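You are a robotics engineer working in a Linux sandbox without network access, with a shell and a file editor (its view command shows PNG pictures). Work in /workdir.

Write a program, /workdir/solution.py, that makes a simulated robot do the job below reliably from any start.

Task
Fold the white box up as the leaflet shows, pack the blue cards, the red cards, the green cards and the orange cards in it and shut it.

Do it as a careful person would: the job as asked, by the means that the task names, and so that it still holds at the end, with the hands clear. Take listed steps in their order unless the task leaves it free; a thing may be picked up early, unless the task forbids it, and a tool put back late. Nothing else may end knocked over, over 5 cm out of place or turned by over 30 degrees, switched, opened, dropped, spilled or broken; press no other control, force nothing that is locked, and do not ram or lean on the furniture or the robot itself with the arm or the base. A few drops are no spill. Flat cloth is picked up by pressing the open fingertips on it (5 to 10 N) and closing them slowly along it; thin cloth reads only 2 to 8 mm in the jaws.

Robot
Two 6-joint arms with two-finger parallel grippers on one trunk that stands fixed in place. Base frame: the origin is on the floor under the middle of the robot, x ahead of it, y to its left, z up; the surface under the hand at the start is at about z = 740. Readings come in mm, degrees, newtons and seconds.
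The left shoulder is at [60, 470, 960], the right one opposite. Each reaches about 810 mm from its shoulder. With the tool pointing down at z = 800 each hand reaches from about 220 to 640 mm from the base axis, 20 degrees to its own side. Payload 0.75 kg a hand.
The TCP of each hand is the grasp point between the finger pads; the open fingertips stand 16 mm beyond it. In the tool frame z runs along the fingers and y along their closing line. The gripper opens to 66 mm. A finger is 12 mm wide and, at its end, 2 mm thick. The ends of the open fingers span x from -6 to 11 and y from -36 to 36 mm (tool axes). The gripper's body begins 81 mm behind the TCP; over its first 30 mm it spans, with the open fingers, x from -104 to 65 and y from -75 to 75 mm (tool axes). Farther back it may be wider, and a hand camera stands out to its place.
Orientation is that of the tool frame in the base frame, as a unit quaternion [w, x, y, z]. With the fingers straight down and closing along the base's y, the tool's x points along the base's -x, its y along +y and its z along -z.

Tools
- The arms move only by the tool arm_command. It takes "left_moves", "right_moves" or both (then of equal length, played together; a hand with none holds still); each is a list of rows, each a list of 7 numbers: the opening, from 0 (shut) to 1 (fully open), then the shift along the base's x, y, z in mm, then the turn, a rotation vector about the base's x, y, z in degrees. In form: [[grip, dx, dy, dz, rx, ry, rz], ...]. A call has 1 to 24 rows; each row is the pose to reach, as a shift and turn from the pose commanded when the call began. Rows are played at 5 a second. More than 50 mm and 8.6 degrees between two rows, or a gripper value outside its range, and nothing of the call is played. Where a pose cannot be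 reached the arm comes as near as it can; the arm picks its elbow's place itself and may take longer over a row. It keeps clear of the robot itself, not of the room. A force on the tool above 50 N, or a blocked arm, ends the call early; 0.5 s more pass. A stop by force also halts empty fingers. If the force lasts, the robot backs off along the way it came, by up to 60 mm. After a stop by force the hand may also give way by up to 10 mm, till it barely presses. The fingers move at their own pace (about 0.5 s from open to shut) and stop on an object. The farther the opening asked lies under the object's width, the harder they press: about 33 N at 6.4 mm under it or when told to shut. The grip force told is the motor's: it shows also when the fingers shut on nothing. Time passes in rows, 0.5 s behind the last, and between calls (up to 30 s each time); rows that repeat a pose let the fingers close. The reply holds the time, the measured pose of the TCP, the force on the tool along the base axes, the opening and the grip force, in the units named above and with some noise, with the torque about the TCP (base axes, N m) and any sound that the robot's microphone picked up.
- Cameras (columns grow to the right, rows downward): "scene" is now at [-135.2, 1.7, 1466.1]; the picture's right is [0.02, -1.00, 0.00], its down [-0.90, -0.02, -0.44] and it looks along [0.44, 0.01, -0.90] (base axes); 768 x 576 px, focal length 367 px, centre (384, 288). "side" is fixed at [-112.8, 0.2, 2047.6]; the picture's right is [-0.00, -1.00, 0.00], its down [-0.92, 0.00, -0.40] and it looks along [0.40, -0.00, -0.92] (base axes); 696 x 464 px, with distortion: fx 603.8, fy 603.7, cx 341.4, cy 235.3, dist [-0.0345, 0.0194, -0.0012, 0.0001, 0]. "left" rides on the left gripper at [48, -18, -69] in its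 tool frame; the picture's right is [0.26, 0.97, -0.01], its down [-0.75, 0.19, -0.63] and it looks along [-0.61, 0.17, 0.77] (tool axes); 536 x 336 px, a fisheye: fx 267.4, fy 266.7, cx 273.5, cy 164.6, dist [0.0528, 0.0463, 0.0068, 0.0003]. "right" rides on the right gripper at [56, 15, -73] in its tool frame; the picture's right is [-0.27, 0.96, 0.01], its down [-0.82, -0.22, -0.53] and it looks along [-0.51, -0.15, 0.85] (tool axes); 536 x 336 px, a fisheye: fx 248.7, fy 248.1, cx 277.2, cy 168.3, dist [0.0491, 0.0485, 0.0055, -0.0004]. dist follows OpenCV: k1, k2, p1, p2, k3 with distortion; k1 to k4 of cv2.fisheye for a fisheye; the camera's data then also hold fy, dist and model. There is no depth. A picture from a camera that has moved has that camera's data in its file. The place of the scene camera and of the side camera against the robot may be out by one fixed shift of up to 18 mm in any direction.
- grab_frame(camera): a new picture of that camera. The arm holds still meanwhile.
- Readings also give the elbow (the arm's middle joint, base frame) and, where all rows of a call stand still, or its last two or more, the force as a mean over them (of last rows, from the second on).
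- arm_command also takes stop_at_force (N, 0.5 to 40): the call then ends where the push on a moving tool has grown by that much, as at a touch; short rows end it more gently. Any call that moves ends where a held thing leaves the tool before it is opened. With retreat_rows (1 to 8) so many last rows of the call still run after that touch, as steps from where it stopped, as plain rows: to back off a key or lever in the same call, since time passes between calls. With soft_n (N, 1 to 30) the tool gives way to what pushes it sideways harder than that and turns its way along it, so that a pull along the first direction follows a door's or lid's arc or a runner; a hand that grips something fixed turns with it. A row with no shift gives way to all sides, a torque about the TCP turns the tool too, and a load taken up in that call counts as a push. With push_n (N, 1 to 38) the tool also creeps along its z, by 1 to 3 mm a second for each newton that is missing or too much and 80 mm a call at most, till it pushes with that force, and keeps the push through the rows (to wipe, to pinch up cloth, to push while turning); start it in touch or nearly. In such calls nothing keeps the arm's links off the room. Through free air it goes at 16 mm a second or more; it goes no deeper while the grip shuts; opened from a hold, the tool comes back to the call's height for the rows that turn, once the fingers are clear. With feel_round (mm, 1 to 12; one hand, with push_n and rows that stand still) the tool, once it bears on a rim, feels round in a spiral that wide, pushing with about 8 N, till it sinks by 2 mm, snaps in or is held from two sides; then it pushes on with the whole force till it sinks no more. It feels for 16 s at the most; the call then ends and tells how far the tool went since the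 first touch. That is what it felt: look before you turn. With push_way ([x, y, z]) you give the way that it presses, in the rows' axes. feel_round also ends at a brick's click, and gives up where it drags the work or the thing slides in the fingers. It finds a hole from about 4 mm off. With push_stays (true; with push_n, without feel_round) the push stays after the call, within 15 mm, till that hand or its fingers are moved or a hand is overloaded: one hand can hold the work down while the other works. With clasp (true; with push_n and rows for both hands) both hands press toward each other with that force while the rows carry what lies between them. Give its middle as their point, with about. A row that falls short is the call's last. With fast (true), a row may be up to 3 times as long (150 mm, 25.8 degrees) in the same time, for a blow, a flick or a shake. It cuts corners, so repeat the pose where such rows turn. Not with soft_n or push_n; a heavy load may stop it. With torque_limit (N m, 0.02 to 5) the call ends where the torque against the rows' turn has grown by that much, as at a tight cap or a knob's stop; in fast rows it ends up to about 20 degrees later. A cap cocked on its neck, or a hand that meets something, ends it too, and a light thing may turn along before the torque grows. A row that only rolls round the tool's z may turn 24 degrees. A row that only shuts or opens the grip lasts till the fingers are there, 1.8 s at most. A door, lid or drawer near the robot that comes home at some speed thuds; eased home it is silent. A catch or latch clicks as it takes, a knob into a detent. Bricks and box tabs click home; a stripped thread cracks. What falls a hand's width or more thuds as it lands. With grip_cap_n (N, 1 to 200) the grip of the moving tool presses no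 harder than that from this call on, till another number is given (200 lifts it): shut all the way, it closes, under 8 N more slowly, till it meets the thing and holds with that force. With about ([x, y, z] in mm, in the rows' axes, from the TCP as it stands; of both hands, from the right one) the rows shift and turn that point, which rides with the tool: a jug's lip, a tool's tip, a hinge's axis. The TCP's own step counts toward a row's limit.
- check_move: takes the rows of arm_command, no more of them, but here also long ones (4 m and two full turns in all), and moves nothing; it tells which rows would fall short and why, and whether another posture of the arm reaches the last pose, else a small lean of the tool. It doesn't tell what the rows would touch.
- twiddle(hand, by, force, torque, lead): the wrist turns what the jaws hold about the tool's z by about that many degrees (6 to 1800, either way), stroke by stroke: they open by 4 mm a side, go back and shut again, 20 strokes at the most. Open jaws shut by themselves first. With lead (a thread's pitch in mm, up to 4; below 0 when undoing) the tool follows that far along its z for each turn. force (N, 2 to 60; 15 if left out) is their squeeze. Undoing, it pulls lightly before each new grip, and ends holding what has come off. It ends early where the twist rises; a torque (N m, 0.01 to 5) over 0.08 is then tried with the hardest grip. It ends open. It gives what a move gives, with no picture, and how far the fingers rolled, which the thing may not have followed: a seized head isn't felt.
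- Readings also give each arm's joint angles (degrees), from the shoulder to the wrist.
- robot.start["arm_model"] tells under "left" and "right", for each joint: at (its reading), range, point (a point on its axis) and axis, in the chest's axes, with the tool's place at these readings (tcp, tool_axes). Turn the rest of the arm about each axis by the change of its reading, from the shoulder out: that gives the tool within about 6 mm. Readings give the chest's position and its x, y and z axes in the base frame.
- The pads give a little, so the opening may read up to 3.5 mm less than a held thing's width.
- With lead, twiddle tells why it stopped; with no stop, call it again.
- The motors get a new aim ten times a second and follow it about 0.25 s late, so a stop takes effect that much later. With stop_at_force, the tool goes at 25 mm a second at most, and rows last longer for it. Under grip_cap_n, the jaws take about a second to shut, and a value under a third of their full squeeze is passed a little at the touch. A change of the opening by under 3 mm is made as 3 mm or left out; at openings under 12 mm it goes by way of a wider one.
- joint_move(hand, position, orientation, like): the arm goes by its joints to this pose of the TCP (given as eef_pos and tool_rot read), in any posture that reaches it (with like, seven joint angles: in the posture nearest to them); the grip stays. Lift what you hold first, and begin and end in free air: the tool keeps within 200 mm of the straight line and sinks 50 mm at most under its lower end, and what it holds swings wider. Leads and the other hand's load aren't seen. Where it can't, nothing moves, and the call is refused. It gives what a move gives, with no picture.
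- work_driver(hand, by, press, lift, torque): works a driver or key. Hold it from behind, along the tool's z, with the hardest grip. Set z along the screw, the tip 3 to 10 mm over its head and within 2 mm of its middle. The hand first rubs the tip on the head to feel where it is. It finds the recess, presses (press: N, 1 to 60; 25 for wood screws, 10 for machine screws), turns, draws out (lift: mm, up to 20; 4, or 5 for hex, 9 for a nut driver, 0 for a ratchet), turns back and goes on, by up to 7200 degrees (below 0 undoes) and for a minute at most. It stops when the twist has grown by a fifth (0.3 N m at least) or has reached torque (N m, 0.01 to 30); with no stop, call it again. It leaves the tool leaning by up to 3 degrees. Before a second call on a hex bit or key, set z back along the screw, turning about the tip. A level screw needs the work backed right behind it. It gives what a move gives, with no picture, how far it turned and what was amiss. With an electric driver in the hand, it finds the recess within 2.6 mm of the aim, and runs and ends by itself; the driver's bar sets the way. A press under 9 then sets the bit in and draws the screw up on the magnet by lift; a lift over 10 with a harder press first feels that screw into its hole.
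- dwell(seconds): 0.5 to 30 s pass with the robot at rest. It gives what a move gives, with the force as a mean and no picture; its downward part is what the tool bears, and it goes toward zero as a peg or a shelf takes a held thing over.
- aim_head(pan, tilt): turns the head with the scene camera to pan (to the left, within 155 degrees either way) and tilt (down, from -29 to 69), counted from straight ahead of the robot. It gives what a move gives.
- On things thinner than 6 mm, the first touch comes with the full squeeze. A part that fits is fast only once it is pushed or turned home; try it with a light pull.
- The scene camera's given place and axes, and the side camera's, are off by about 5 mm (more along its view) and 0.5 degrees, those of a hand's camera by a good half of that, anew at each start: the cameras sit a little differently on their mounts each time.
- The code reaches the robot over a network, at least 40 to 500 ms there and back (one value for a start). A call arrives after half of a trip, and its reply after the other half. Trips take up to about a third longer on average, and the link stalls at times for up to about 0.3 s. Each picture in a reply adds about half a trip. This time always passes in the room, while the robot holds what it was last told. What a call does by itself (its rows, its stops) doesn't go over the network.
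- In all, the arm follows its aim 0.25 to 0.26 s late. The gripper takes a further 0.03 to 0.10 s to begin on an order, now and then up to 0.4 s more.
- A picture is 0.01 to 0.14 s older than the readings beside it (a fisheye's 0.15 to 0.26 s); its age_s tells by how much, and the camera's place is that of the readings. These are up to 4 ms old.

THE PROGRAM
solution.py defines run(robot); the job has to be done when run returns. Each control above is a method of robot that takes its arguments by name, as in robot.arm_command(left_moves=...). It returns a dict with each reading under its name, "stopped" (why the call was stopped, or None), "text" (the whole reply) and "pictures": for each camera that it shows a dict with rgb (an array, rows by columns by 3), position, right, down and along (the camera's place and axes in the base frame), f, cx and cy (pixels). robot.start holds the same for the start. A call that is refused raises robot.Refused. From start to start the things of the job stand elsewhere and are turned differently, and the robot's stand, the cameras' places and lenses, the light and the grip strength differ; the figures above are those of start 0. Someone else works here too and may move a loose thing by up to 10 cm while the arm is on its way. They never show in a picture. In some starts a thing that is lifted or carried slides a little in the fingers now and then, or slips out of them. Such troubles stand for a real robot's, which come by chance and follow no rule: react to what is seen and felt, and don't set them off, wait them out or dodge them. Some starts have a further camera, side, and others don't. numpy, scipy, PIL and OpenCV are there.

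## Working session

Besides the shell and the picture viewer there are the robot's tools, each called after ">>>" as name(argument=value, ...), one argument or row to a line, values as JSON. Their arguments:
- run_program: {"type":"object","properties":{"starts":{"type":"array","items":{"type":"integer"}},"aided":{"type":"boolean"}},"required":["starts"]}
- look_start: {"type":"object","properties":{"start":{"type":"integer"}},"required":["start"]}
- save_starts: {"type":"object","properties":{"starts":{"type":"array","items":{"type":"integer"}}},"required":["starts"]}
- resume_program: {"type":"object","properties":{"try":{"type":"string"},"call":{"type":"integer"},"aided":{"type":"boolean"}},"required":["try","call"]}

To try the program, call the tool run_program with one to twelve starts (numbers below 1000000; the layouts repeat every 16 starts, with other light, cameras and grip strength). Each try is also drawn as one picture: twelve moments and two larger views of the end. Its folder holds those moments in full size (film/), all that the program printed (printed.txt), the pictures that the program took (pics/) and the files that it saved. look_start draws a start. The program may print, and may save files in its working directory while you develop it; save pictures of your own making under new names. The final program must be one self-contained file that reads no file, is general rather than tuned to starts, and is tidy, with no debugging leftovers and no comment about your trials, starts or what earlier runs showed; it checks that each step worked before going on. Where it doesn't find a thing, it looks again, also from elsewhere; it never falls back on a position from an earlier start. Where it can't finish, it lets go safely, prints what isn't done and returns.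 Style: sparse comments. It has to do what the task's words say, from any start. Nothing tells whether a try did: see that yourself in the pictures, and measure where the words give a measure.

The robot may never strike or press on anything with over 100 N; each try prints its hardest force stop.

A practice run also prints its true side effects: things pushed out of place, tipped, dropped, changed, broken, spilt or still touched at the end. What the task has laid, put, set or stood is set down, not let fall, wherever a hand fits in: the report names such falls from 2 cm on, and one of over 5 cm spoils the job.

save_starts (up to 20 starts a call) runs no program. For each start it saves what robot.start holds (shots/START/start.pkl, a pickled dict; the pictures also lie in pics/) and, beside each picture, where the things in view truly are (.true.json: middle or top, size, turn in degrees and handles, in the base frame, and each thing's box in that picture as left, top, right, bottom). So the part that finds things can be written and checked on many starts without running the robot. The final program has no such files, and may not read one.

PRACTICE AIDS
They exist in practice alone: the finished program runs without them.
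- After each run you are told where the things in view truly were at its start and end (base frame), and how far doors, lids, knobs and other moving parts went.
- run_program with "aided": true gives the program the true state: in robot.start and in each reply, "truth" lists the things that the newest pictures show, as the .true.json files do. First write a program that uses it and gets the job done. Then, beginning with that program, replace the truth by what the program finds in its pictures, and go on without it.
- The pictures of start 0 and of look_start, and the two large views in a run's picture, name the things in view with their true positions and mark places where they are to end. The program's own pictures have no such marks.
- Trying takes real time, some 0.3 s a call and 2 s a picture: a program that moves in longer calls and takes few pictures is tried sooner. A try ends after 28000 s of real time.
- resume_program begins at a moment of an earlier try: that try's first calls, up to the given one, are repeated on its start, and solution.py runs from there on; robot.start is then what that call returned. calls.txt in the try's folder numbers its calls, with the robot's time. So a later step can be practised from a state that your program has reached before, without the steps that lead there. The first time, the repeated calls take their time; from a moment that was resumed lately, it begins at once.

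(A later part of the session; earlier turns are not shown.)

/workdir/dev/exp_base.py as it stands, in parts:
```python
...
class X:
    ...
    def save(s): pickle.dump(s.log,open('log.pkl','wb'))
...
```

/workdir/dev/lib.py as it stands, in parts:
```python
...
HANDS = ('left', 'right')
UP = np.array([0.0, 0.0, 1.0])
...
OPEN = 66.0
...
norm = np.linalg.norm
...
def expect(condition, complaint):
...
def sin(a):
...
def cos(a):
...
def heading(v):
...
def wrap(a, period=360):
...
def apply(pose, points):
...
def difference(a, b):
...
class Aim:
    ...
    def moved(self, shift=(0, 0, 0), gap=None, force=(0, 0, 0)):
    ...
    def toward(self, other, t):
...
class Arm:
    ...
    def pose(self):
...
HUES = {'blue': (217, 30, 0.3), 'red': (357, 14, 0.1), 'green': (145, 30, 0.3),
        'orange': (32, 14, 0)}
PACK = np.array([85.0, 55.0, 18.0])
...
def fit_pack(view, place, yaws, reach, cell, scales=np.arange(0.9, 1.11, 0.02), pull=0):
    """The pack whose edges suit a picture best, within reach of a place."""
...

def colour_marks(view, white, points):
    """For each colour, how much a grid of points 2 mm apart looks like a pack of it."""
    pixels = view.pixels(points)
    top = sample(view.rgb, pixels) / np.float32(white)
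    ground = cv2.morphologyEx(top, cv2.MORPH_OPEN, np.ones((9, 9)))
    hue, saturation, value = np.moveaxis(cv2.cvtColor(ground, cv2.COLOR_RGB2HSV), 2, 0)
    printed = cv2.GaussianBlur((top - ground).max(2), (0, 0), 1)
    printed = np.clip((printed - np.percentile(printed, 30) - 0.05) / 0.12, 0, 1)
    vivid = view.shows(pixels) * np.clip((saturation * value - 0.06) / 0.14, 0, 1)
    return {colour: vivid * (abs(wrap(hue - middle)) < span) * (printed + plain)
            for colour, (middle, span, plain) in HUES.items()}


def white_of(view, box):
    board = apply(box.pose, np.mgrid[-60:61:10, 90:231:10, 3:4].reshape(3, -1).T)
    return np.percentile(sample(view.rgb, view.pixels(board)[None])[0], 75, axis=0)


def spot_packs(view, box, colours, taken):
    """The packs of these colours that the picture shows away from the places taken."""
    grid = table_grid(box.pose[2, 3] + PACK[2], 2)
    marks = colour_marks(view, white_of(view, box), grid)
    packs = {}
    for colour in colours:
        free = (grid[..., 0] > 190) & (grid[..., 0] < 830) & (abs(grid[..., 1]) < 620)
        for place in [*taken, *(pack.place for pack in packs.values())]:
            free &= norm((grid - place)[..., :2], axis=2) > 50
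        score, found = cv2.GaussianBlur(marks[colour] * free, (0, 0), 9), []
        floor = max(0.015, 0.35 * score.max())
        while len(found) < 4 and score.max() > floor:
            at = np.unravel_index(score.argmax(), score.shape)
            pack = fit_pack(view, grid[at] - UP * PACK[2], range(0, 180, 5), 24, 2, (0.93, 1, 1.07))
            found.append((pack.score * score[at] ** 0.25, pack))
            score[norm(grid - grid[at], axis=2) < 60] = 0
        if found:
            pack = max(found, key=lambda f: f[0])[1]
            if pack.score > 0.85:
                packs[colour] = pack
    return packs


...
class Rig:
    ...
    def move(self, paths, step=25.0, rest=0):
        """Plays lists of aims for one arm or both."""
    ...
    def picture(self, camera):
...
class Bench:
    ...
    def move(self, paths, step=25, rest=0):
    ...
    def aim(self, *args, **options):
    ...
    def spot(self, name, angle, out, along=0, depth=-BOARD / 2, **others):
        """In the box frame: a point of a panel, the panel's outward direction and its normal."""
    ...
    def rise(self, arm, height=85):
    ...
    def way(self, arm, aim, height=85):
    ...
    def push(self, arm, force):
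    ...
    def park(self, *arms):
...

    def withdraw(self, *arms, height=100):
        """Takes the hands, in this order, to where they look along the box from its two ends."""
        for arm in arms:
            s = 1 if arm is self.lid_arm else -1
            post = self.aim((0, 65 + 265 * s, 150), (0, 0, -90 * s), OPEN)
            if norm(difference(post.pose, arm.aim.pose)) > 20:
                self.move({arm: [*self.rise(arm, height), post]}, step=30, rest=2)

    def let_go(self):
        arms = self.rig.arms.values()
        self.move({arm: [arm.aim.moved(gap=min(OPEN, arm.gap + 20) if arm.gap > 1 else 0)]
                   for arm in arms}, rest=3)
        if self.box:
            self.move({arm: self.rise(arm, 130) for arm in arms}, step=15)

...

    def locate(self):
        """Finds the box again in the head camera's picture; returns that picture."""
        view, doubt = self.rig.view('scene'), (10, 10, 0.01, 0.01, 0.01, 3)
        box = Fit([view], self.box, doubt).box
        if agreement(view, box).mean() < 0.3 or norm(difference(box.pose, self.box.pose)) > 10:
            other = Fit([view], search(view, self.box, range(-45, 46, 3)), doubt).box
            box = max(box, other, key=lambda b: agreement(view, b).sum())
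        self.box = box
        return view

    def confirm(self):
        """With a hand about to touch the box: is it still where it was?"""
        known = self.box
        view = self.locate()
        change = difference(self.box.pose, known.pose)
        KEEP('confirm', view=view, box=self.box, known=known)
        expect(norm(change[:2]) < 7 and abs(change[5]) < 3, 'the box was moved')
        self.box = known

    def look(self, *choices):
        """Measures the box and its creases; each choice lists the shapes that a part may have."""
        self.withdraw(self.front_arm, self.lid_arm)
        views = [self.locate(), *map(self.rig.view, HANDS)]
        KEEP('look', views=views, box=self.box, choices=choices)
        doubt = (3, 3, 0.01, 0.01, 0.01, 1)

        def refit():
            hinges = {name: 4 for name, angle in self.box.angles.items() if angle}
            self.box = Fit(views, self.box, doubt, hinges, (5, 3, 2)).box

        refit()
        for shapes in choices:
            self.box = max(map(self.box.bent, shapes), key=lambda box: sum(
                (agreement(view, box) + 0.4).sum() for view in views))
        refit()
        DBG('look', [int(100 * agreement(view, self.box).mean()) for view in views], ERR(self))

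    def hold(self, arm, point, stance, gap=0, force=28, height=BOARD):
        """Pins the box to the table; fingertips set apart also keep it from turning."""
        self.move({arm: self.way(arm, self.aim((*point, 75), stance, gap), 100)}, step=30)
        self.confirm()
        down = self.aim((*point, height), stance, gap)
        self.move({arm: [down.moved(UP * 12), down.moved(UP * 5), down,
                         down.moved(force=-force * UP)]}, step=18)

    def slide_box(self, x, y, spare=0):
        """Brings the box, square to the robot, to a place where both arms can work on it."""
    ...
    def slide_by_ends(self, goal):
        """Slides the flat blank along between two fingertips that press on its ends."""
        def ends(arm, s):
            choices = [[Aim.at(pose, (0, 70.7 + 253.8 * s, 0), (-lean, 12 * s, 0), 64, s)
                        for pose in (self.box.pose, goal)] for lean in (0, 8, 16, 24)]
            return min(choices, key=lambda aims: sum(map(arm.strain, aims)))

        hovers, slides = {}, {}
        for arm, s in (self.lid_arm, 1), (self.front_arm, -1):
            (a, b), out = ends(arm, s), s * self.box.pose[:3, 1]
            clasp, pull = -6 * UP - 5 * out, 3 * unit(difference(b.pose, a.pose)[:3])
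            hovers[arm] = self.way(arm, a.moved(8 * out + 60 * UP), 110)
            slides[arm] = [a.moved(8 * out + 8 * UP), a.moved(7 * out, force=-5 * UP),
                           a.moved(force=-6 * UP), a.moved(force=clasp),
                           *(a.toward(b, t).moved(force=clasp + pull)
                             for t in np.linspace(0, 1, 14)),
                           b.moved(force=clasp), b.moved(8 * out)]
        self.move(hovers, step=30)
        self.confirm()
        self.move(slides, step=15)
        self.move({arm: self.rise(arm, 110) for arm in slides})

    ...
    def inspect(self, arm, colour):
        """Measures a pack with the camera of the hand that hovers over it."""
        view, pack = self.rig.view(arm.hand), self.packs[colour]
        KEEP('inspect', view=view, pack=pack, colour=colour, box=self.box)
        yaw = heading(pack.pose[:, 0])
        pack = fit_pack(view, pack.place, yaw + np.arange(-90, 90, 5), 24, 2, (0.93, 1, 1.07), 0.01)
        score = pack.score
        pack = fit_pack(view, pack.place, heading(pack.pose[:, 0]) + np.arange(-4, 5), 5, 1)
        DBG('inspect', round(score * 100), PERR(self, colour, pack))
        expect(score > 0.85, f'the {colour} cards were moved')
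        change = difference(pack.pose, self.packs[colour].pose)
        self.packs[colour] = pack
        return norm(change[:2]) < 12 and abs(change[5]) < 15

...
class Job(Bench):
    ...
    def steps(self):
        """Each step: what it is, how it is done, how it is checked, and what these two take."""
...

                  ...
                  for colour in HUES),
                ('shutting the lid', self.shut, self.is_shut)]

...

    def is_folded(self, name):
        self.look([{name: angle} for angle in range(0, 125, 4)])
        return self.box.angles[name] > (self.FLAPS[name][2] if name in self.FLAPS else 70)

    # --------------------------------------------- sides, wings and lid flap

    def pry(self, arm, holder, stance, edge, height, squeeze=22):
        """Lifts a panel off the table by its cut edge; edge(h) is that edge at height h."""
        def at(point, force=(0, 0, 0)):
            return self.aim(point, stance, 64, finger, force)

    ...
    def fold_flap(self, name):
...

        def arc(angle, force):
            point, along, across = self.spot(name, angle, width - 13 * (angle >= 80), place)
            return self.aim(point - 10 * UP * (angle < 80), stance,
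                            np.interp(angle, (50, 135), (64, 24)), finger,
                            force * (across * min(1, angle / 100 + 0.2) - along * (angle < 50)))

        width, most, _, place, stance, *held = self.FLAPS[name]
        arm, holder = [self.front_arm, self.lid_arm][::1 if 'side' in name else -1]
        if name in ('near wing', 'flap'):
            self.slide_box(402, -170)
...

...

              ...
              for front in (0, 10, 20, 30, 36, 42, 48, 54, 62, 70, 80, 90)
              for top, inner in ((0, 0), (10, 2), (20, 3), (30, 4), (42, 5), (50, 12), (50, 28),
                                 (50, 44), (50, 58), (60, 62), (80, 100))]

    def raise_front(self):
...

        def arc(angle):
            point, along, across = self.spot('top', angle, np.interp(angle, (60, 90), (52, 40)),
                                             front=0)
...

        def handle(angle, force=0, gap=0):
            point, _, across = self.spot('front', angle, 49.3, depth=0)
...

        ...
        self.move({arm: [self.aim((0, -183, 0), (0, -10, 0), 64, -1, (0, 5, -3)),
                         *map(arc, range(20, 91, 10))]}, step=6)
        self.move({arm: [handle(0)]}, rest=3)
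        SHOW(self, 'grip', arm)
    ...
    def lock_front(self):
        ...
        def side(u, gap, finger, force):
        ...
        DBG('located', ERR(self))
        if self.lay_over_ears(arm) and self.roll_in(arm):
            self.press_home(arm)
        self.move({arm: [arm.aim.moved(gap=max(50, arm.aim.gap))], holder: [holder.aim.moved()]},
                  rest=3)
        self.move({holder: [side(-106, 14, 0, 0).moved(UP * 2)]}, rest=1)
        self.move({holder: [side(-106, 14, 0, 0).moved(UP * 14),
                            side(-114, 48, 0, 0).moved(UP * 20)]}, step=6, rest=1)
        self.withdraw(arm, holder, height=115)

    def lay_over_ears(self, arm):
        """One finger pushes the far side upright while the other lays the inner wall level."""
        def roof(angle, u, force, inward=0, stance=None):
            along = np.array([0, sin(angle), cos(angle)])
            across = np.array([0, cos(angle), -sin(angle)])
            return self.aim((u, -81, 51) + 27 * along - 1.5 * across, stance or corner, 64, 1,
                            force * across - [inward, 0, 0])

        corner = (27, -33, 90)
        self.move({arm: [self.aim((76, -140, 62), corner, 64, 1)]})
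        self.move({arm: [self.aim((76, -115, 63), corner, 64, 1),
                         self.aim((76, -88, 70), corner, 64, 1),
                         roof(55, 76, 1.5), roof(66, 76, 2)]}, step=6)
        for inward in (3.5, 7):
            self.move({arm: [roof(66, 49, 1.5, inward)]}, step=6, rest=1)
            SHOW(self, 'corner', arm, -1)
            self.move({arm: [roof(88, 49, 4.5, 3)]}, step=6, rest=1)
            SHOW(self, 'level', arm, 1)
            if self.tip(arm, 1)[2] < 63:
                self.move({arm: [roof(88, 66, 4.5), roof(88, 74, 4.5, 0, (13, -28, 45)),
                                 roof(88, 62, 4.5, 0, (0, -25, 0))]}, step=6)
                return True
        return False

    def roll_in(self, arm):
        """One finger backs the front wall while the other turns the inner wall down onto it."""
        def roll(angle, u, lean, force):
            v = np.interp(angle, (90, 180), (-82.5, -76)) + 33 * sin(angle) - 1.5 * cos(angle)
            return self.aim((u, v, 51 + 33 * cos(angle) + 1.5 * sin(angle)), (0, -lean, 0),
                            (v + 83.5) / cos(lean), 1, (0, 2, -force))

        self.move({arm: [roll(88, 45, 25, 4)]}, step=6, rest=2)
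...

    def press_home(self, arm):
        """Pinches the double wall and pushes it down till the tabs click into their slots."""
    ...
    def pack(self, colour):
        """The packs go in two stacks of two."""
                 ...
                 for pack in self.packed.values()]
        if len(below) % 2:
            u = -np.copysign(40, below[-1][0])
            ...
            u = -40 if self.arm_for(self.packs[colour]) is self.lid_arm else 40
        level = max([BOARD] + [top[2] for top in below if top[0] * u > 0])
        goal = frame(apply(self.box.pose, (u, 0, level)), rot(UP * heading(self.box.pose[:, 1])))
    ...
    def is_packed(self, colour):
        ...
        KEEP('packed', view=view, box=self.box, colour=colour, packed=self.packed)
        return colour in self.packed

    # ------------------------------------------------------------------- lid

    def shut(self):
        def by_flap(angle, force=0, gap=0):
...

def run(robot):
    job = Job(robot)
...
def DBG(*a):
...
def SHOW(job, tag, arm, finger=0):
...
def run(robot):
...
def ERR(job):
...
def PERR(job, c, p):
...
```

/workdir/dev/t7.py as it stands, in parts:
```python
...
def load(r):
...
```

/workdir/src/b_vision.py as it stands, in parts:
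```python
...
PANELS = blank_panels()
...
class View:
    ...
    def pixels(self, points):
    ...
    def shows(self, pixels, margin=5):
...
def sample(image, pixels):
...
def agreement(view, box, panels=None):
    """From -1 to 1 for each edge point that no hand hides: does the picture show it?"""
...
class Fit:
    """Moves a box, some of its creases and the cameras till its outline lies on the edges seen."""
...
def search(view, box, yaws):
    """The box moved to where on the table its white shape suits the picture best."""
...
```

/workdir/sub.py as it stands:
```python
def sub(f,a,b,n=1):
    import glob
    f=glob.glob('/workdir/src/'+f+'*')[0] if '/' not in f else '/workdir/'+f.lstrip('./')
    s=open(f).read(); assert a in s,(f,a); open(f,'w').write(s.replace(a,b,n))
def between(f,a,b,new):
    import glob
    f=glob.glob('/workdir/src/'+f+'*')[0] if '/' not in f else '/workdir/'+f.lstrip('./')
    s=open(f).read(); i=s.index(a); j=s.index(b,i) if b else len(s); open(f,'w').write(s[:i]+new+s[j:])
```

```bash
cd /workdir && cat > /tmp/ed1.py <<'EOF'
import sys; sys.path.insert(0,'/workdir')
from sub import *
between('d_',"            clasp, pull = -6 * UP - 5 * out","        self.move(hovers, step=30)",'''            hovers[arm] = self.way(arm, a.moved(8 * out + 60 * UP), 110)
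            slides[arm] = [a.moved(8 * out + 8 * UP), a.moved(7 * out, force=-4 * UP),
                           a.moved(force=-4 * UP), a.moved(force=-4 * UP - 4 * out),
                           a.moved(force=-4 * UP - 8 * out), a.moved(force=-8 * out),
                           *(a.toward(b, t).moved(7 * UP, force=-8 * out)
                             for t in np.linspace(0, 1, 14)),
                           b.moved(force=-8 * out), b.moved(force=-4 * out), b.moved(8 * out)]
''')
sub('d_','"""Slides the flat blank along between two fingertips that press on its ends."""','"""Takes the flat blank along between two fingertips that press on its ends."""')
sub('d_',"post = self.aim((0, 65 + 265 * s, 150), (0, 0, -90 * s), OPEN)","post = self.aim((0, 87 + 213 * s, 160), (0, 0, -90 * s), OPEN)")
between('d_',"        doubt = (3, 3, 0.01, 0.01, 0.01, 1)\n","    def hold(self",'''        doubt = (3, 3, 0.01, 0.01, 0.01, 1)
        self.box = Fit(views, self.box, doubt, reaches=(5, 3, 2)).box
        for shapes in choices:
            self.box = max(map(self.box.bent, shapes), key=lambda box: sum(
                (agreement(view, box) + 0.4).sum() for view in views))
            hinges = {name: 4 for name in shapes[0] if name != 'top'}
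            self.box = Fit(views, self.box, doubt, hinges, (5, 3, 2)).box
        DBG('look', [int(100 * agreement(view, self.box).mean()) for view in views], ERR(self))
        expect(agreement(views[0], self.box).mean() > 0.1, 'the box does not look as it should')

''')
between('e_',"    def is_folded(self, name):","    # --------------------------------------------- sides",'''    def is_folded(self, name):
        shapes = [{name: angle} for angle in range(0, 125, 4)]
        if name in self.FLAPS:
            self.look(shapes)
            return self.box.angles[name] > self.FLAPS[name][2]
        self.look([{PANELS[name][0]: angle} for angle in range(58, 83, 4)], shapes)
        return self.box.angles[name] > 70

''')
sub('e_','''((0, 0), (10, 2), (20, 3), (30, 4), (42, 5), (50, 12), (50, 28),
                                 (50, 44), (50, 58), (60, 62), (80, 100))]''','''((0, 0), (10, 2), (20, 3), (30, 4), (42, 5), (54, 4), (70, 4),
                                 (86, 4), (20, 40), (33, 50), (50, 48), (60, 58), (80, 100))]''')
between('e_',"        def arc(angle):\n            point, along, across = self.spot('top'","        def handle(angle",'''        def arc(angle, force):
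            reach = np.interp(angle, (60, 90, 120), (52, 40, 35))
            point, along, across = self.spot('top', angle, reach, front=0)
            t = np.clip((angle - 50) / 40, 0, 1)
            return self.aim(point - UP * np.interp(angle, (90, 120), (12, 0)), (0, 10 * t - 10, 0),
                            64 - 34 * t, -1,
                            force * (across * min(1, angle / 100 + 0.2) - along * (angle < 50)))

''')
sub('e_','''                         *map(arc, range(20, 91, 10))]}, step=6)
''','''                         *(arc(a, 3 + 2 * (a > 90)) for a in range(20, 171, 15))]}, step=7)
        SHOW(self, 'over', arm, -1)
        self.move({arm: [arc(a, 0) for a in (170, 145, 120, 90)]}, step=10)
''')
between('e_',"        if self.lay_over_ears(arm) and self.roll_in(arm):","    def press_home(self",'''        if self.lay_over_ears(arm) and self.roll_in(arm):
            self.press_home(arm)
        self.move({arm: [arm.aim.moved(gap=max(50, arm.aim.gap))]}, rest=2)
        self.move({arm: self.rise(arm, 100)}, step=10)
        self.move({holder: [holder.aim.moved()]}, rest=1)
        self.move({holder: [side(-106, 14, 0, 0).moved(UP * 2)]}, rest=1)
        self.move({holder: [side(-106, 14, 0, 0).moved(UP * 14),
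                            side(-114, 48, 0, 0).moved(UP * 20)]}, step=6, rest=1)
        self.withdraw(holder, arm, height=115)

    def lay_over_ears(self, arm):
        """One finger pushes the far side upright while the other tips the inner wall in."""
        def tip(u, v, z, stance=(27, -33, 90), gap=64, inward=0, down=0):
            return self.aim((u, v, z), stance, gap, 1, (-inward, 0, -down))

        self.move({arm: [tip(76, -140, 62)]})
        self.move({arm: [tip(76, -115, 63), tip(76, -88, 70), tip(76, -58, 68, down=1),
                         tip(76, -55, 63, down=1.5)]}, step=6)
        for inward in (3.5, 7):
            self.move({arm: [tip(49, -55, 63, inward=inward, down=1.5)]}, step=6, rest=1)
            SHOW(self, 'corner', arm, -1)
            self.move({arm: [tip(49, -50, 50, (15, -28, 90), 59, inward, 4.5)]}, step=4)
            SHOW(self, 'level', arm, 1)
            self.move({arm: [tip(49, -46, 30, (0, -20, 90), 57, inward, 7)]}, step=4, rest=1)
            SHOW(self, 'tipped', arm, 1)
            if self.tip(arm, 1)[2] < 44:
                self.move({arm: [tip(66, -48, 30, (0, -20, 90), down=5),
                                 tip(68, -51, 30, (2, -12, 45), down=5),
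                                 tip(60, -54, 29, (0, -10, 0), down=5)]}, step=6)
                SHOW(self, 'swung', arm, 1)
                return True
        return False

    def roll_in(self, arm):
        """One finger backs the front wall while the other turns the inner wall down onto it."""
        self.move({arm: [self.aim((38, -55, 29), (0, -10, 0), 30, 1, (0, 2, -6))]}, step=5, rest=2)
        SHOW(self, 'rolled', arm, 1)
        if self.tip(arm, 1)[2] > 42:
            return False
        self.move({arm: [self.aim((20, -84, 6), (0, 0, 0), 34, -1, -3 * UP)]}, step=5)
        self.move({arm: [self.aim((20, -84, 6), (0, 0, 0), gap, -1)
                         for gap in np.repeat((28, 22, 16, 10), 3)]})
        self.move({arm: [self.aim((20, -78.2, 6), (0, 0, 0), 0)]}, step=3, rest=2)
        SHOW(self, 'flat', arm)
        return 5 < arm.gap < 11

''')
between('e_',"    def shut(self):","def run(robot):",'''    LIDS = [{'back': back, 'lid': lid, 'flap': 88 if lid > 70 else 60} for back, lid in (
        (0, 0), (12, 0), (24, 0), (36, 0), (48, 0), (12, 20), (30, 20), (48, 20), (48, 35),
        (48, 48), (60, 50), (72, 55), (82, 62), (85, 72), (87, 80), (88, 86), (89, 92))]

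    def raise_back(self):
        """Breaks the back wall's crease by lifting the lid by its flap."""
        def by_flap(angle, force=0, gap=0):
            point, _, across = self.spot('back', angle, 202, depth=0)
            lean = 20 - 0.7 * angle
            return self.aim(point + [0, 20 * sin(lean), 20 * cos(lean)], (0, lean, 0), gap,
                            force=force * across)

        arm, holder = self.lid_arm, self.front_arm
        self.slide_box(400, -25)
        stack = max(pack.place[2] + pack.size[2] for pack in self.packed.values())
        self.hold(holder, (-40, -20), (-10, -30, 0), 0, 22, stack - self.box.pose[2, 3])
        self.move({arm: self.way(arm, by_flap(0, gap=44), 110)})
        self.move({arm: [by_flap(0)]}, rest=2)
        expect(arm.gap > 0.7, 'the flap is not between the fingers')
        self.move({arm: [by_flap(a, 1) for a in range(10, 61, 10)]}, step=12)
        SHOW(self, 'raised', arm)
        self.move({arm: [by_flap(a) for a in (50, 40, 30, 22)]}, step=14)
        self.move({arm: [arm.aim.moved(gap=60)]}, rest=2)
        self.box.angles['back'] = 18
        self.withdraw(arm, holder, height=135)

    def is_back_raised(self):
        self.look(self.LIDS)
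        return self.spot('lid', self.box.angles['lid'], 153)[0][2] > 35

    def shut(self):
        """One hand pushes the lid over from behind; the other backs the box and tucks the flap."""
        def behind(back, lid, force=1.5, off=0):
            if back + lid < 89:
                edge = self.spot('lid', lid, 153, back=back)[0]
                return self.aim(edge + [0, off - 4, -22], (0, 40, 0), 0)
            point, _, across = self.spot('lid', lid, 105, depth=-3 - off, back=back)
            return self.aim(point, (0, 50 - (back + lid) / 9, 0), 0, force=force * across)

        def front(v, z):
            return self.aim((0, v - 3.5, z - 7), (0, -45, 90), 60)

        def back_wall():
            self.move({helper: [front(-100, 65), front(-95, 42)]}, step=15)
            self.move({helper: [front(-84, 42)]}, step=4)

        arm, helper = self.lid_arm, self.front_arm
        back, lid = self.box.angles['back'], self.box.angles['lid']
        self.move({arm: self.way(arm, behind(back, lid, 0, 45).moved(60 * UP), self.headroom()),
                   helper: [front(-125, 130), front(-115, 75)]}, step=30)
        self.confirm()
        back_wall()
        self.move({arm: [behind(back, lid, 0, 45)]})
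        if lid < 76:
            lid = min(lid, 60)
            self.move({arm: [behind(a, lid, 0) for a in (*np.arange(back, 85, 10), 88, 90)]}, 12)
            SHOW(self, 'upright', arm)
            self.move({arm: [behind(90, a) for a in np.linspace(lid, 66, 7)]}, step=7)
            SHOW(self, 'ajar', arm)
            self.move({helper: [front(-125, 50), front(-120, 100)]})
            self.move({helper: [front(*self.spot('flap', a, 28, 0, -3, back=90, lid=66)[0][1:])
                                for a in (45, 75, 102)]}, step=8)
            SHOW(self, 'tuck', helper)
            self.move({helper: [front(-67, z) for z in (76, 71, 67, 64, 64, 64)],
                       arm: [behind(90, a) for a in range(70, 81, 2)]}, step=12)
            SHOW(self, 'in', arm)
            back_wall()
        self.move({arm: [behind(90, 85), behind(90, 90, 4)]}, step=5)
        self.move({arm: [self.push(arm, (0, -2, -5))]}, rest=1)
        SHOW(self, 'shut', arm)
        self.move({arm: [self.push(arm, (0, 0, -2)), behind(90, 90, 0, 20)]}, step=5)
        self.move({helper: [front(-110, 50)]})
        self.box.angles.update(self.LIDS[-1])

    def is_shut(self):
        self.look(self.LIDS)
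        return self.box.angles['back'] + self.box.angles['lid'] > 175


''')
sub('e_',"""                ('shutting the lid',""","""                ('lifting the back wall', self.raise_back, self.is_back_raised),
                ('shutting the lid',""")
sub('d_',"expect(score > 0.85, f'the {colour} cards were moved')","expect(score > 1.15, f'the {colour} cards were moved')")
EOF
python3 /tmp/ed1.py; cat dev/t25.py; cat dev/t7.py; R=042_start4 ./lg 'wing|flap' | head -40
```

```text
# margins of the step checks on all recorded looks (true class minus best wrong class)
import sys,time; sys.path.insert(0,'dev')
from t7 import *
from multiprocessing import Pool
def f(d):
    R,K=load(d[5:]); out=[]; last=None
    for n,tag,k in K:
        if tag!='look': continue
        J=object.__new__(Job); J.box=k['box']; lib._S['truth']=k['truth']; T={n:v['now'] for n,v in TANG(J).items()}
        if last and max(abs(T[h]-last.get(h,0)) for h in T)<12 or T['back']>5: continue
        last=T; V=k['views']; tb=Fit(V,J.box.bent(T),(3,3,.01,.01,.01,1),{},(5,3,2)).box
        if agreement(V[0],tb).mean()<0: continue
        for h,least in [('far side',55),('near side',55),('far wing',75),('near wing',75),('flap',42)]+[(e,70) for e in Job.EARS if T['near side']>50 and T['front']<20]+[('front',32),('front',80)]*(T['far back ear']>50):
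            if T[h]<5 and n%3: continue
            S=Job.FRONTS if h=='front' else [{h:a} for a in range(0,125,4)]
            sc=np.array([sum((agreement(v,tb.bent(s))+.4).sum() for v in V) for s in S]); A=np.array([s[h] for s in S])
            wrong=((A>least)!=(T[h]>least))&(abs(A-T[h])>9)
            out.append((h,T[h]>least,int(sc[~wrong].max()-sc[wrong].max()),d[6:8]+d[14:]+':%d'%n,int(A[sc.argmax()]-T[h])))
    return out
O=sum(Pool(2).map(f,sum([sorted(glob.glob(f'runs/{r}*')) for r in sys.argv[1:]],[]),1),[])
for key in sorted({o[:2] for o in O}):
    x=sorted(o[2:] for o in O if o[:2]==key); print(key,len(x),'median',x[len(x)//2][0],x[:3])
import sys,glob; sys.path.insert(0,'dev')
import lib
from lib import *
from PIL import Image
def load(r):
    L,K=pickle.load(open(sorted(glob.glob(f'runs/{r}*'))[0]+'/log.pkl','rb')); R={n:x for n,_,_,x in L}
    P={n:list(x['pictures'].values())[0] for n,x in R.items() if x['pictures']}
    return R,[(n,tag,lib._unpack(k,{'pics':P})) for n,tag,k in K]
def draw(v,box,z,crop=None):
    panel,_,px,nr=outline_in(v,box); o=np.zeros(2,int); im=np.uint8(v.rgb)
    if crop: o=np.int32(v.pixels(apply(box.pose,[0,90,20])))-np.array(crop)//2; im=im[o[1]:o[1]+crop[1],o[0]:o[0]+crop[0]]
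    im=cv2.resize(im,None,fx=z,fy=z,interpolation=cv2.INTER_CUBIC); f,sh=find_edges(v,px,nr,3)
    for p,ok,q in zip(px,f,px+nr*sh[:,None]):
        cv2.circle(im,tuple(np.int32((p-o+.5)*z).tolist()),1,(0,0,255),-1)
        if ok: cv2.circle(im,tuple(np.int32((q-o+.5)*z).tolist()),1,(255,0,0),-1)
    return im
if __name__=='__main__':
    R,K=load('032'); K={n:k for n,_,k in K}
    Image.fromarray(draw(K[303]['view'],K[305]['box'],7,(200,130))).save('pics/a.png')
## runs/042_start4 01:21
262 pried 8 13 (130 230 31) d(-7 5 3) F(24 0 5) g66.0 | (415 134 740 179 0) Lwing=39
264 located err -0.9 -0.8 y0.7 top-7 fw-16 nbe-6| (413 135 740 179 0) Lwing=16
265 folded (74 224 11) d(0 -1 4) F(0 1 12) g24.1 | Lwing=172
272 look [57, 77, 71] err 0.8 -0.5 y0.2 top-20| (415 132 740 179 0) Lwing=90
272 == CKPT farwing t=528 | 
291 in (-147 215 4) d(-2 0 2) F(-25 9 14) g66.0 | (396 172 740 180 0) Lwing=86
298 pried 6 9 (-132 215 25) d(8 0 2) F(-20 4 -1) g66.0 | (405 173 740 -180 0) Rwing=31
300 located err -1.7 -0.6 y0.8 top-27 nw-10| Rwing=10
301 folded (-78 212 9) d(-5 -3 4) F(-7 6 13) g24.8 | (410 175 740 -180 0) Rwing=172
308 look [47, 72, 70] err 0.7 -0.7 y0.3 top-28| Rwing=90
308 == CKPT nearwing t=591 | 
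332 pried 7 9 (3 317 25) d(3 -4 3) F(-3 25 4) g66.0 | (401 171 740 -179 0) flap=32
334 located err -0.2 -1.1 y-0.2 top-29 inner-6 flap-12| flap=13
335 folded (1 269 26) d(1 0 1) F(-5 8 5) g29.0 | flap=122
342 look [51, 78, 67] err -0.9 -1.3 y-0.1 top-25| flap=60
342 == CKPT flap t=648 | 
443 raised (0 173 194) d(0 -2 -1) F(-8 8 -5) g1.7 | back=52 lid=12 flap=49 Rbe=87
446 free (0 269 134) d(0 -1 2) F(-1 0 -5) g60.4 | back=16 lid=-0 flap=60
452 ajar (9 0 92) d(9 14 -4) F(-7 15 0) g0.0 | (414 289 740 179 0) inner=98 lid=13 flap=71
455 in (1 -20 71) d(1 2 -1) F(-7 8 2) g0.0 | (402 319 740 179 0) back=19 lid=1 flap=75
457 shut (1 -21 49) d(1 2 -5) F(-6 7 3) g0.0 | (403 327 740 179 0) back=14 lid=-1 flap=78
462 look [0, -83, -26] err 392.9 -59.1 y-1.8 front+8 top-36 inner-7 back+78 lid+83 flap+27| (362 106 740 -175 0) flap=60
```

```bash
cd /workdir && cat > /tmp/ed2.py <<'EOF'
import sys; sys.path.insert(0,'/workdir')
from sub import *
sub('e_',"self.way(arm, behind(back, lid, 0, 45).moved(60 * UP), self.headroom()),","[behind(back, lid, 0, 45).moved(70 * UP)],")
between('d_',"    def locate(self):","    def confirm(self):",'''    def locate(self, shapes=()):
        """Finds the box again in the head camera's picture; returns that picture."""
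        def fitted(box):
            return Fit([view], box, (10, 10, 0.01, 0.01, 0.01, 3)).box

        view = self.rig.view('scene')
        box = fitted(self.box)
        if agreement(view, box).mean() < 0.3 or norm(difference(box.pose, self.box.pose)) > 10:
            for guess in map(self.box.bent, ({}, *shapes[::1 + len(shapes) // 9])):
                box = max(box, fitted(guess), fitted(search(view, guess, range(-45, 46, 3))),
                          key=lambda b: agreement(view, b).sum())
        self.box = box
        return view

''')
sub('d_',"views = [self.locate(), *map(self.rig.view, HANDS)]","views = [self.locate(*choices[:1]), *map(self.rig.view, HANDS)]")
sub('e_',"self.look([{PANELS[name][0]: angle} for angle in range(58, 83, 4)], shapes)","self.look(shapes, [{PANELS[name][0]: angle} for angle in range(58, 83, 4)])")
EOF
python3 /tmp/ed2.py; ./build all; cat > dev/t26.py <<'EOF'
import sys,time; sys.path.insert(0,'dev')
from t7 import *
ims=[]
for r in sys.argv[1:]:
  R,K=load(r)
  for n,tag,k in K:
    if tag!='packed' or k['colour'] not in k['packed']: continue
    v,box,c=k['view'],k['box'],k['colour']; p=k['packed'][c]
    g=np.dstack([*np.mgrid[-70:71:2,-56:57:2],np.full((71,57),p.size[2])])
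    m=colour_marks(v,white_of(v,box),apply(p.pose,g))
    f=fit_pack(v,p.place,heading(p.pose[:,0])+np.arange(-20,21,4),16,2,(p.scale,))
    print(r,n,c,{cc:round(float(x[18:-18,18:-18].mean()),2) for cc,x in m.items()},round(f.score,2),difference(f.pose,p.pose))
    o=np.int32(v.pixels(apply(box.pose,[0,20,20])))-[70,55]
    ims.append(cv2.resize(np.uint8(v.rgb)[o[1]:o[1]+110,o[0]:o[0]+140],None,fx=2.5,fy=2.5,interpolation=cv2.INTER_CUBIC))
ims+=[ims[0]*0]*(-len(ims)%4)
Image.fromarray(np.vstack([np.hstack(ims[i:i+4]) for i in range(0,len(ims),4)])).save('pics/a.png')
EOF
python3 dev/t26.py 042_start4; ./dry
```

```text
042_start4 376 blue {'blue': 0.23, 'red': 0.0, 'green': 0.0, 'orange': 0.0} 1.63 [-2. -2.  0.  0.  0. -0.]
042_start4 397 red {'blue': 0.0, 'red': 0.21, 'green': 0.0, 'orange': 0.0} 1.58 [-2.  4.  0.  0.  0. -0.]
042_start4 413 green {'blue': 0.0, 'red': 0.0, 'green': 0.15, 'orange': 0.0} 1.3 [-13.8   2.9   0.    0.    0.   -4. ]
042_start4 432 orange {'blue': 0.0, 'red': 0.0, 'green': 0.0, 'orange': 0.07} 1.8 [-0.  2.  0.  0.  0. -0.]
19 ['l'] farside fold_flap:18>hold:2 {'hands': 4}
31 ['l'] farside fold_flap:28>withdraw:6 {'hands': 3}
36 ['l', 'r'] nearside fold_flap:20>pry:8 {'hands': 13}
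37 ['r'] nearside fold_flap:20>pry:16 {'hands': 11}
38 ['r'] nearside fold_flap:20>pry:16 {'hands': 13}
39 ['r'] nearside fold_flap:20>pry:16 {'hands': 14}
40 ['r'] nearside fold_flap:20>pry:16 {'hands': 16}
159 ['r'] farwing fold_flap:18>hold:2 {'hands': 11}
170 ['r'] farwing fold_flap:28>withdraw:6 {'hands': 1}
181 ['r'] nearwing fold_flap:18>hold:2 {'hands': 6}
182 ['r'] nearwing fold_flap:18>hold:5 {'lim': 7}
184 ['l', 'r'] nearwing fold_flap:20>pry:8 {'lim': 7, 'hands': 17}
185 ['l'] nearwing fold_flap:20>pry:16 {'hands': 9}
186 ['l'] nearwing fold_flap:20>pry:16 {'hands': 9}
187 ['l'] nearwing fold_flap:20>pry:16 {'hands': 11}
188 ['l', 'r'] nearwing fold_flap:20>pry:26 {'lim': 7}
192 ['r'] nearwing fold_flap:28>withdraw:6 {'lim': 7, 'hands': 5}
197 ['l', 'r'] flap fold_flap:20>pry:8 {'hands': 14}
198 ['l'] flap fold_flap:20>pry:16 {'hands': 14}
199 ['l'] flap fold_flap:20>pry:16 {'hands': 15}
200 ['l'] flap fold_flap:20>pry:16 {'hands': 15}
285 ['r'] shutting <lambda>:0>is_shut:1>look:0>withdraw:6 {'hands': 14}
286 ['l'] shutting <lambda>:0>is_shut:1>look:0>withdraw:6 {'hands': 4}
DONE
dry ok: 287 moves, 783 s
```

View /workdir/pics/a.png

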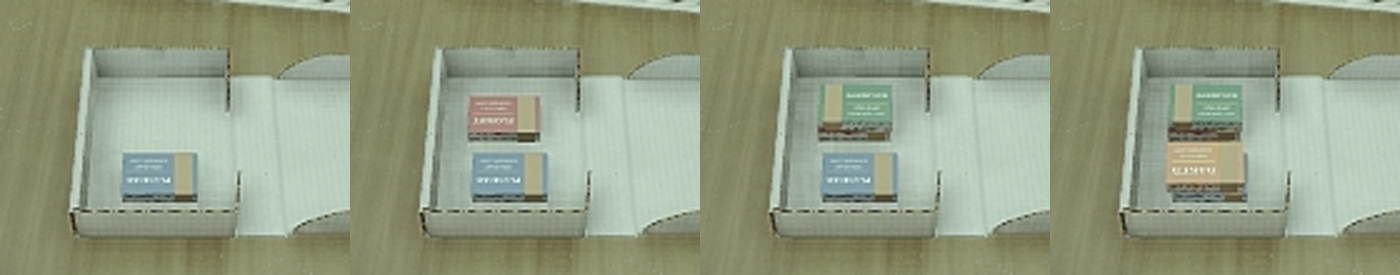

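```bash
cd /workdir && cat > /tmp/ed3.py <<'EOF'
import sys; sys.path.insert(0,'/workdir')
from sub import *
between('d_',"    def withdraw(self","    def let_go(self",'''    def post(self, arm, out=1):
        """Where a hand waits at its end of the box, looking along it."""
        s = 1 if arm is self.lid_arm else -1
        return self.aim((0, 87 + 213 * s + (60 * s - 20) * out, 160), (0, 0, -90 * s), OPEN)

    def withdraw(self, *arms, height=100):
        for arm in arms:
            if norm(difference(self.post(arm).pose, arm.aim.pose)) > 20:
                self.move({arm: [*self.rise(arm, height), self.post(arm)]}, step=30)

''')
sub('d_',"""        views = [self.locate(*choices[:1]), *map(self.rig.view, HANDS)]
""","""        views = [self.locate(*choices[:1])]
        self.move({arm: [self.post(arm, 0)] for arm in arms}, step=30, rest=2)
        views += map(self.rig.view, HANDS)
        self.move({arm: [self.post(arm)] for arm in arms}, step=30)
""")
sub('d_',"        self.withdraw(self.front_arm, self.lid_arm)\n","        arms = self.front_arm, self.lid_arm\n        self.withdraw(*arms)\n")
between('b_y',"def colour_marks(","def white_of(",'''def colour_marks(view, white, points, with_print=True):
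    """For each colour, how much a grid of points 2 mm apart looks like a pack of it."""
    pixels = view.pixels(points)
    top = sample(view.rgb, pixels) / np.float32(white)
    ground = cv2.morphologyEx(top, cv2.MORPH_OPEN, np.ones((9, 9)))
    hue, saturation, value = np.moveaxis(cv2.cvtColor(ground, cv2.COLOR_RGB2HSV), 2, 0)
    printed = cv2.GaussianBlur((top - ground).max(2), (0, 0), 1)
    printed = np.clip((printed - np.percentile(printed, 30) - 0.05) / 0.12, 0, 1)
    vivid = view.shows(pixels) * np.clip((saturation * value - 0.06) / 0.14, 0, 1)
    return {colour: vivid * (abs(wrap(hue - middle)) < span) * (printed + plain) ** with_print
            for colour, (middle, span, plain) in HUES.items()}


''')
sub('b_y',"def spot_packs(",'''def shows_colour(view, box, pack, colour):
    """How much of a pack's top has that colour in the picture."""
    top = np.dstack([*np.mgrid[-36:37:2, -22:23:2], np.full((37, 23), pack.size[2])])
    return colour_marks(view, white_of(view, box), apply(pack.pose, top), False)[colour].mean()


def spot_packs(''')
sub('e_',"""        return colour in self.packed
""","""        DBG('colour', colour in self.packed and int(100 * shows_colour(view, self.box, self.packed[colour], colour)), colour in self.packed and PERR(self, colour, self.packed[colour]))
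        if colour in self.packed and shows_colour(view, self.box, self.packed[colour], colour) < 0.4:
            del self.packed[colour]
        return colour in self.packed
""")
sub('./dry',"def look(s,*c): s.withdraw(s.front_arm,s.lid_arm)","def look(s,*c): A=s.front_arm,s.lid_arm; s.withdraw(*A); s.move({a:[s.post(a,0),s.post(a)] for a in A})")
sub('./dev/t26.py',"round(f.score,2),","round(f.score,2),shows_colour(v,box,p,c),")
EOF
python3 /tmp/ed3.py; ./build all; python3 dev/t26.py 042_start4; ./dry | grep -v 'pry:'; MIRROR=-1 EDGE=330 ./dry | grep -v 'pry:'; ./smoke 3; ./build all 042_start4:orange
```

```text
042_start4 376 blue {'blue': 0.23, 'red': 0.0, 'green': 0.0, 'orange': 0.0} 1.63 0.51201195 [-2. -2.  0.  0.  0. -0.]
042_start4 397 red {'blue': 0.0, 'red': 0.21, 'green': 0.0, 'orange': 0.0} 1.58 0.66461945 [-2.  4.  0.  0.  0. -0.]
042_start4 413 green {'blue': 0.0, 'red': 0.0, 'green': 0.15, 'orange': 0.0} 1.3 0.2945971 [-13.8   2.9   0.    0.    0.   -4. ]
042_start4 432 orange {'blue': 0.0, 'red': 0.0, 'green': 0.0, 'orange': 0.07} 1.8 1.0 [-0.  2.  0.  0.  0. -0.]
193 ['r'] nearwing fold_flap:18>hold:5 {'lim': 7}
203 ['r'] nearwing fold_flap:28>withdraw:3 {'lim': 7}
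77 ['r'] farfrontear fold_ear:11>hold:2 {'reach': 578}
78 ['r'] farfrontear fold_ear:11>hold:5 {'lim': 7}
86 ['r'] farfrontear fold_ear:21>withdraw:3 {'reach': 578, 'lim': 7}
140 ['l'] locking lock_front:16>lay_over_ears:6 {'reach': 584}
141 ['l'] locking lock_front:16>lay_over_ears:9 {'reach': 579}
176 ['r'] farwing fold_flap:23 {'lim': 7}
193 ['l'] nearwing fold_flap:18>hold:5 {'lim': 7}
203 ['l'] nearwing fold_flap:28>withdraw:3 {'lim': 7}
EXC
y 

resume runs/042_start4 call 432Traceback (most recent call last):
  File "/workdir/./dry", line 59, in <module>
    main(job,RESUME[0]); print('dry ok: %d moves, %d s'%(rig.robot.n,rig.robot.t))
    ~~~~^^^^^^^^^^^^^^^
  File "solution.py", line 1768, in main
    job.insist(*s, tries=TRIES)
    ~~~~~~~~~~^^^^^^^^^^^^^^^^^
  File "/workdir/./dry", line 56, in insist
    def insist(s,w,act,chk,*a,**k): STEP[0]=SLUG(w); ins(s,w,act,chk and (lambda *a:(chk(*a),True)[1]),*a,**k)
                                                     ~~~^^^^^^^^^^^^^^^^^^^^^^^^^^^^^^^^^^^^^^^^^^^^^^^^^^^^^^
  File "solution.py", line 1288, in insist
    if attempt(check, *args) if check else smooth:
       ~~~~~~~^^^^^^^^^^^^^^
  File "solution.py", line 1278, in attempt
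    return call(*args) in (None, True)
           ~~~~^^^^^^^
  File "/workdir/./dry", line 56, in <lambda>
    def insist(s,w,act,chk,*a,**k): STEP[0]=SLUG(w); ins(s,w,act,chk and (lambda *a:(chk(*a),True)[1]),*a,**k)
                                                                                     ~~~^^^^
  File "solution.py", line 1556, in is_packed
    DBG('colour', colour in self.packed and int(100 * shows_colour(view, self.box, self.packed[colour], colour)), colour in self.packed and PERR(self, colour, self.packed[colour]))
                                                      ~~~~~~~~~~~~^^^^^^^^^^^^^^^^^^^^^^^^^^^^^^^^^^^^^^^^^^^^^
  File "solution.py", line 712, in shows_colour
    return colour_marks(view, white_of(view, box), apply(pack.pose, top), False)[colour].mean()
                              ~~~~~~~~^^^^^^^^^^^
  File "solution.py", line 706, in white_of
    return np.percentile(sample(view.rgb, view.pixels(board)[None])[0], 75, axis=0)
                                ^^^^^^^^
AttributeError: 'NoneType' object has no attribute 'rgb'
Traceback (most recent call last):
  File "/workdir/./dry", line 59, in <module>
    main(job,RESUME[0]); print('dry ok: %d moves, %d s'%(rig.robot.n,rig.robot.t))
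    ~~~~^^^^^^^^^^^^^^^
  File "solution.py", line 1768, in main
    job.insist(*s, tries=TRIES)
    ~~~~~~~~~~^^^^^^^^^^^^^^^^^
  File "/workdir/./dry", line 56, in insist
    def insist(s,w,act,chk,*a,**k): STEP[0]=SLUG(w); ins(s,w,act,chk and (lambda *a:(chk(*a),True)[1]),*a,**k)
                                                     ~~~^^^^^^^^^^^^^^^^^^^^^^^^^^^^^^^^^^^^^^^^^^^^^^^^^^^^^^
  File "solution.py", line 1288, in insist
    if attempt(check, *args) if check else smooth:
       ~~~~~~~^^^^^^^^^^^^^^
  File "solution.py", line 1278, in attempt
    return call(*args) in (None, True)
           ~~~~^^^^^^^
  File "/workdir/./dry", line 56, in <lambda>
    def insist(s,w,act,chk,*a,**k): STEP[0]=SLUG(w); ins(s,w,act,chk and (lambda *a:(chk(*a),True)[1]),*a,**k)
                                                                                     ~~~^^^^
  File "solution.py", line 1556, in is_packed
    DBG('colour', colour in self.packed and int(100 * shows_colour(view, self.box, self.packed[colour], colour)), colour in self.packed and PERR(self, colour, self.packed[colour]))
                                                      ~~~~~~~~~~~~^^^^^^^^^^^^^^^^^^^^^^^^^^^^^^^^^^^^^^^^^^^^^
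  File "solution.py", line 712, in shows_colour
    return colour_marks(view, white_of(view, box), apply(pack.pose, top), False)[colour].mean()
                              ~~~~~~~~^^^^^^^^^^^
  File "solution.py", line 706, in white_of
    return np.percentile(sample(view.rgb, view.pixels(board)[None])[0], 75, axis=0)
                                ^^^^^^^^
AttributeError: 'NoneType' object has no attribute 'rgb'
```

```bash
cd /workdir && cat > /tmp/ed4.py <<'EOF'
import sys; sys.path.insert(0,'/workdir')
from sub import *
sub('b_y',", with_print=True):","):")
sub('b_y'," ** with_print","")
between('b_y',"def shows_colour(","def spot_packs(",'''def colour_of(view, box, pack):
    """The colour that the picture shows where this pack's top should be, or None."""
    top = apply(pack.pose, np.dstack([*np.mgrid[-36:37:3, -21:22:3], np.full((25, 15), PACK[2])]))
    rgb = np.median(sample(view.rgb, view.pixels(top)), axis=(0, 1)) / white_of(view, box)
    hue, saturation, _ = cv2.cvtColor(np.float32([[rgb]]), cv2.COLOR_RGB2HSV)[0, 0]
    DBG('colour', int(hue), int(100 * saturation))
    for colour, (middle, span, _) in HUES.items():
        if saturation > 0.09 and abs(wrap(hue - middle)) < span + 3:
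            return colour


''')
between('e_',"        DBG('colour', colour in self.packed","            del self.packed","        if colour in self.packed and colour_of(view, self.box, self.packed[colour]) != colour:\n")
sub('./dev/t26.py',"shows_colour(v,box,p,c)","colour_of(v,box,p)")
sub('./dry',"Job.look=look;","Job.is_packed=lambda s,c:s.park(); Job.look=look;")
EOF
python3 /tmp/ed4.py; ./build all; python3 dev/t26.py 042_start4; ./dry | grep -v 'pry:'; MIRROR=-1 EDGE=330 ./dry | tail -n 4; cat smoke
```

```text
0 colour 209 12
042_start4 376 blue {'blue': 0.23, 'red': 0.0, 'green': 0.0, 'orange': 0.0} 1.63 blue [-2. -2.  0.  0.  0. -0.]
0 colour 10 21
042_start4 397 red {'blue': 0.0, 'red': 0.21, 'green': 0.0, 'orange': 0.0} 1.58 red [-2.  4.  0.  0.  0. -0.]
0 colour 114 12
042_start4 413 green {'blue': 0.0, 'red': 0.0, 'green': 0.15, 'orange': 0.0} 1.3 green [-13.8   2.9   0.    0.    0.   -4. ]
0 colour 25 26
042_start4 432 orange {'blue': 0.0, 'red': 0.0, 'green': 0.0, 'orange': 0.07} 1.8 orange [-0.  2.  0.  0.  0. -0.]
193 ['r'] nearwing fold_flap:18>hold:5 {'lim': 7}
203 ['r'] nearwing fold_flap:28>withdraw:3 {'lim': 7}
DONE
dry ok: 301 moves, 812 s
210 ['r'] flap fold_flap:20>pry:16 {'hands': 15}
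211 ['r'] flap fold_flap:20>pry:16 {'hands': 15}
DONE
dry ok: 303 moves, 816 s
#!/usr/bin/env python3
# replays a run's calibration, then runs every step with stale pictures and no checks: catches crashes only
import sys,os,pickle,numpy as np
os.chdir('/tmp'); G={'__name__':'sol'}; exec(compile(open('/workdir/solution.py').read(),'solution.py','exec'),G)
L=pickle.load(open('/workdir/runs/040_start16/log.pkl','rb'))[0]; P={c:r for _,_,_,r in L for c in r['pictures']}
class R:
    start=pickle.load(open('/workdir/shots/16/start.pkl','rb')); Refused=KeyError; n=0
    def __getattr__(s,name):
        def f(**kw):
            s.n+=1
            if s.n<=len(L) and L[s.n-1][1]==name and L[s.n-1][2].get('camera')==kw.get('camera'): return L[s.n-1][3]
            return P[kw['camera']] if name=='grab_frame' else L[-2][3]
        return f
def ex(c,m):
    if not c and 'reach of' in m: raise G['Trouble'](m)
G['expect']=ex
def sb(s,x,y,*a): s.box=G['Box'](G['frame']((x,y,741)),s.box.angles)
G['Job'].slide_box=sb; ins=G['Job'].insist
def insist(s,*a,**k):
    try: ins(s,*a,tries=1)
    except G['Unfinished']: pass
G['Job'].insist=insist
G['run'](R())
if '_LOG' in G: print(open('/tmp/log.txt').read()[-int(sys.argv[1] if sys.argv[1:] else 500):])
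```

```bash
cd /workdir && cat > /tmp/ed5.py <<'EOF'
import sys; sys.path.insert(0,'/workdir')
from sub import *
sub('b_y','''def colour_of(view, box, pack):
    """The colour that the picture shows where this pack's top should be, or None."""''','''def shows_colour(view, box, pack, colour):
    """Whether the picture has that colour where this pack's top should be."""''')
between('b_y',"    for colour, (middle, span, _) in HUES.items():\n        if saturation","def spot_packs(","    return saturation > 0.06 and abs(wrap(hue - HUES[colour][0])) < 55\n\n\n")
between('e_',"        if colour in self.packed and colour_of","        return colour in self.packed","""        pack = self.packed.pop(colour, None)
        if pack and shows_colour(view, self.box, pack, colour):
            self.packed[colour] = pack
            DBG('lies', PERR(self, colour, pack))
""")
between('e_',"        if len(below) % 2:","        level = max(","        u = (-40, 40, 40, -40)[len(below)]\n")
EOF
python3 /tmp/ed5.py; ./build all; ./dry | tail -n 1; ./smoke 300; ./build all 042_start4:orange
```

```text
dry ok: 301 moves, 812 s
EXC
ine 20, in insist try: ins(s,*a,tries=1)  line 1290, in insist smooth = attempt(action, *args)  line 1281, in attempt return call(*args) in (None, True)  line 1578, in raise_back stack = max(pack.place[2] + pack.size[2] for pack in self.packed.values()) ValueError: max() iterable argument is empty 

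resume runs/042_start4 call 432
```

```bash
cd /workdir && sed -i "s/^G\['expect'\]=ex/G['expect']=ex; _sc=G['shows_colour']; G['shows_colour']=lambda *a:(_sc(*a),1)[1]/" smoke && ./build all && ./smoke 200; ./build all 042_start4:orange
```

```text
packing the red cards: the red cards are out of reach
packing the orange cards: a place is out of reach of the left arm
DONE
) d(-259 498 154) F(5 0 2) g66.0 | 
457 shut (-259 477 226) d(-259 500 172) F(5 0 2) g66.0 | 
466 look [77, -47, -57] err 0.3 0.1 y0.1 fs+84 ns+62 flap+49 nbe+68| 
466 AGAIN shutting the lid
467 DONE

resume runs/042_start4 call 432
```

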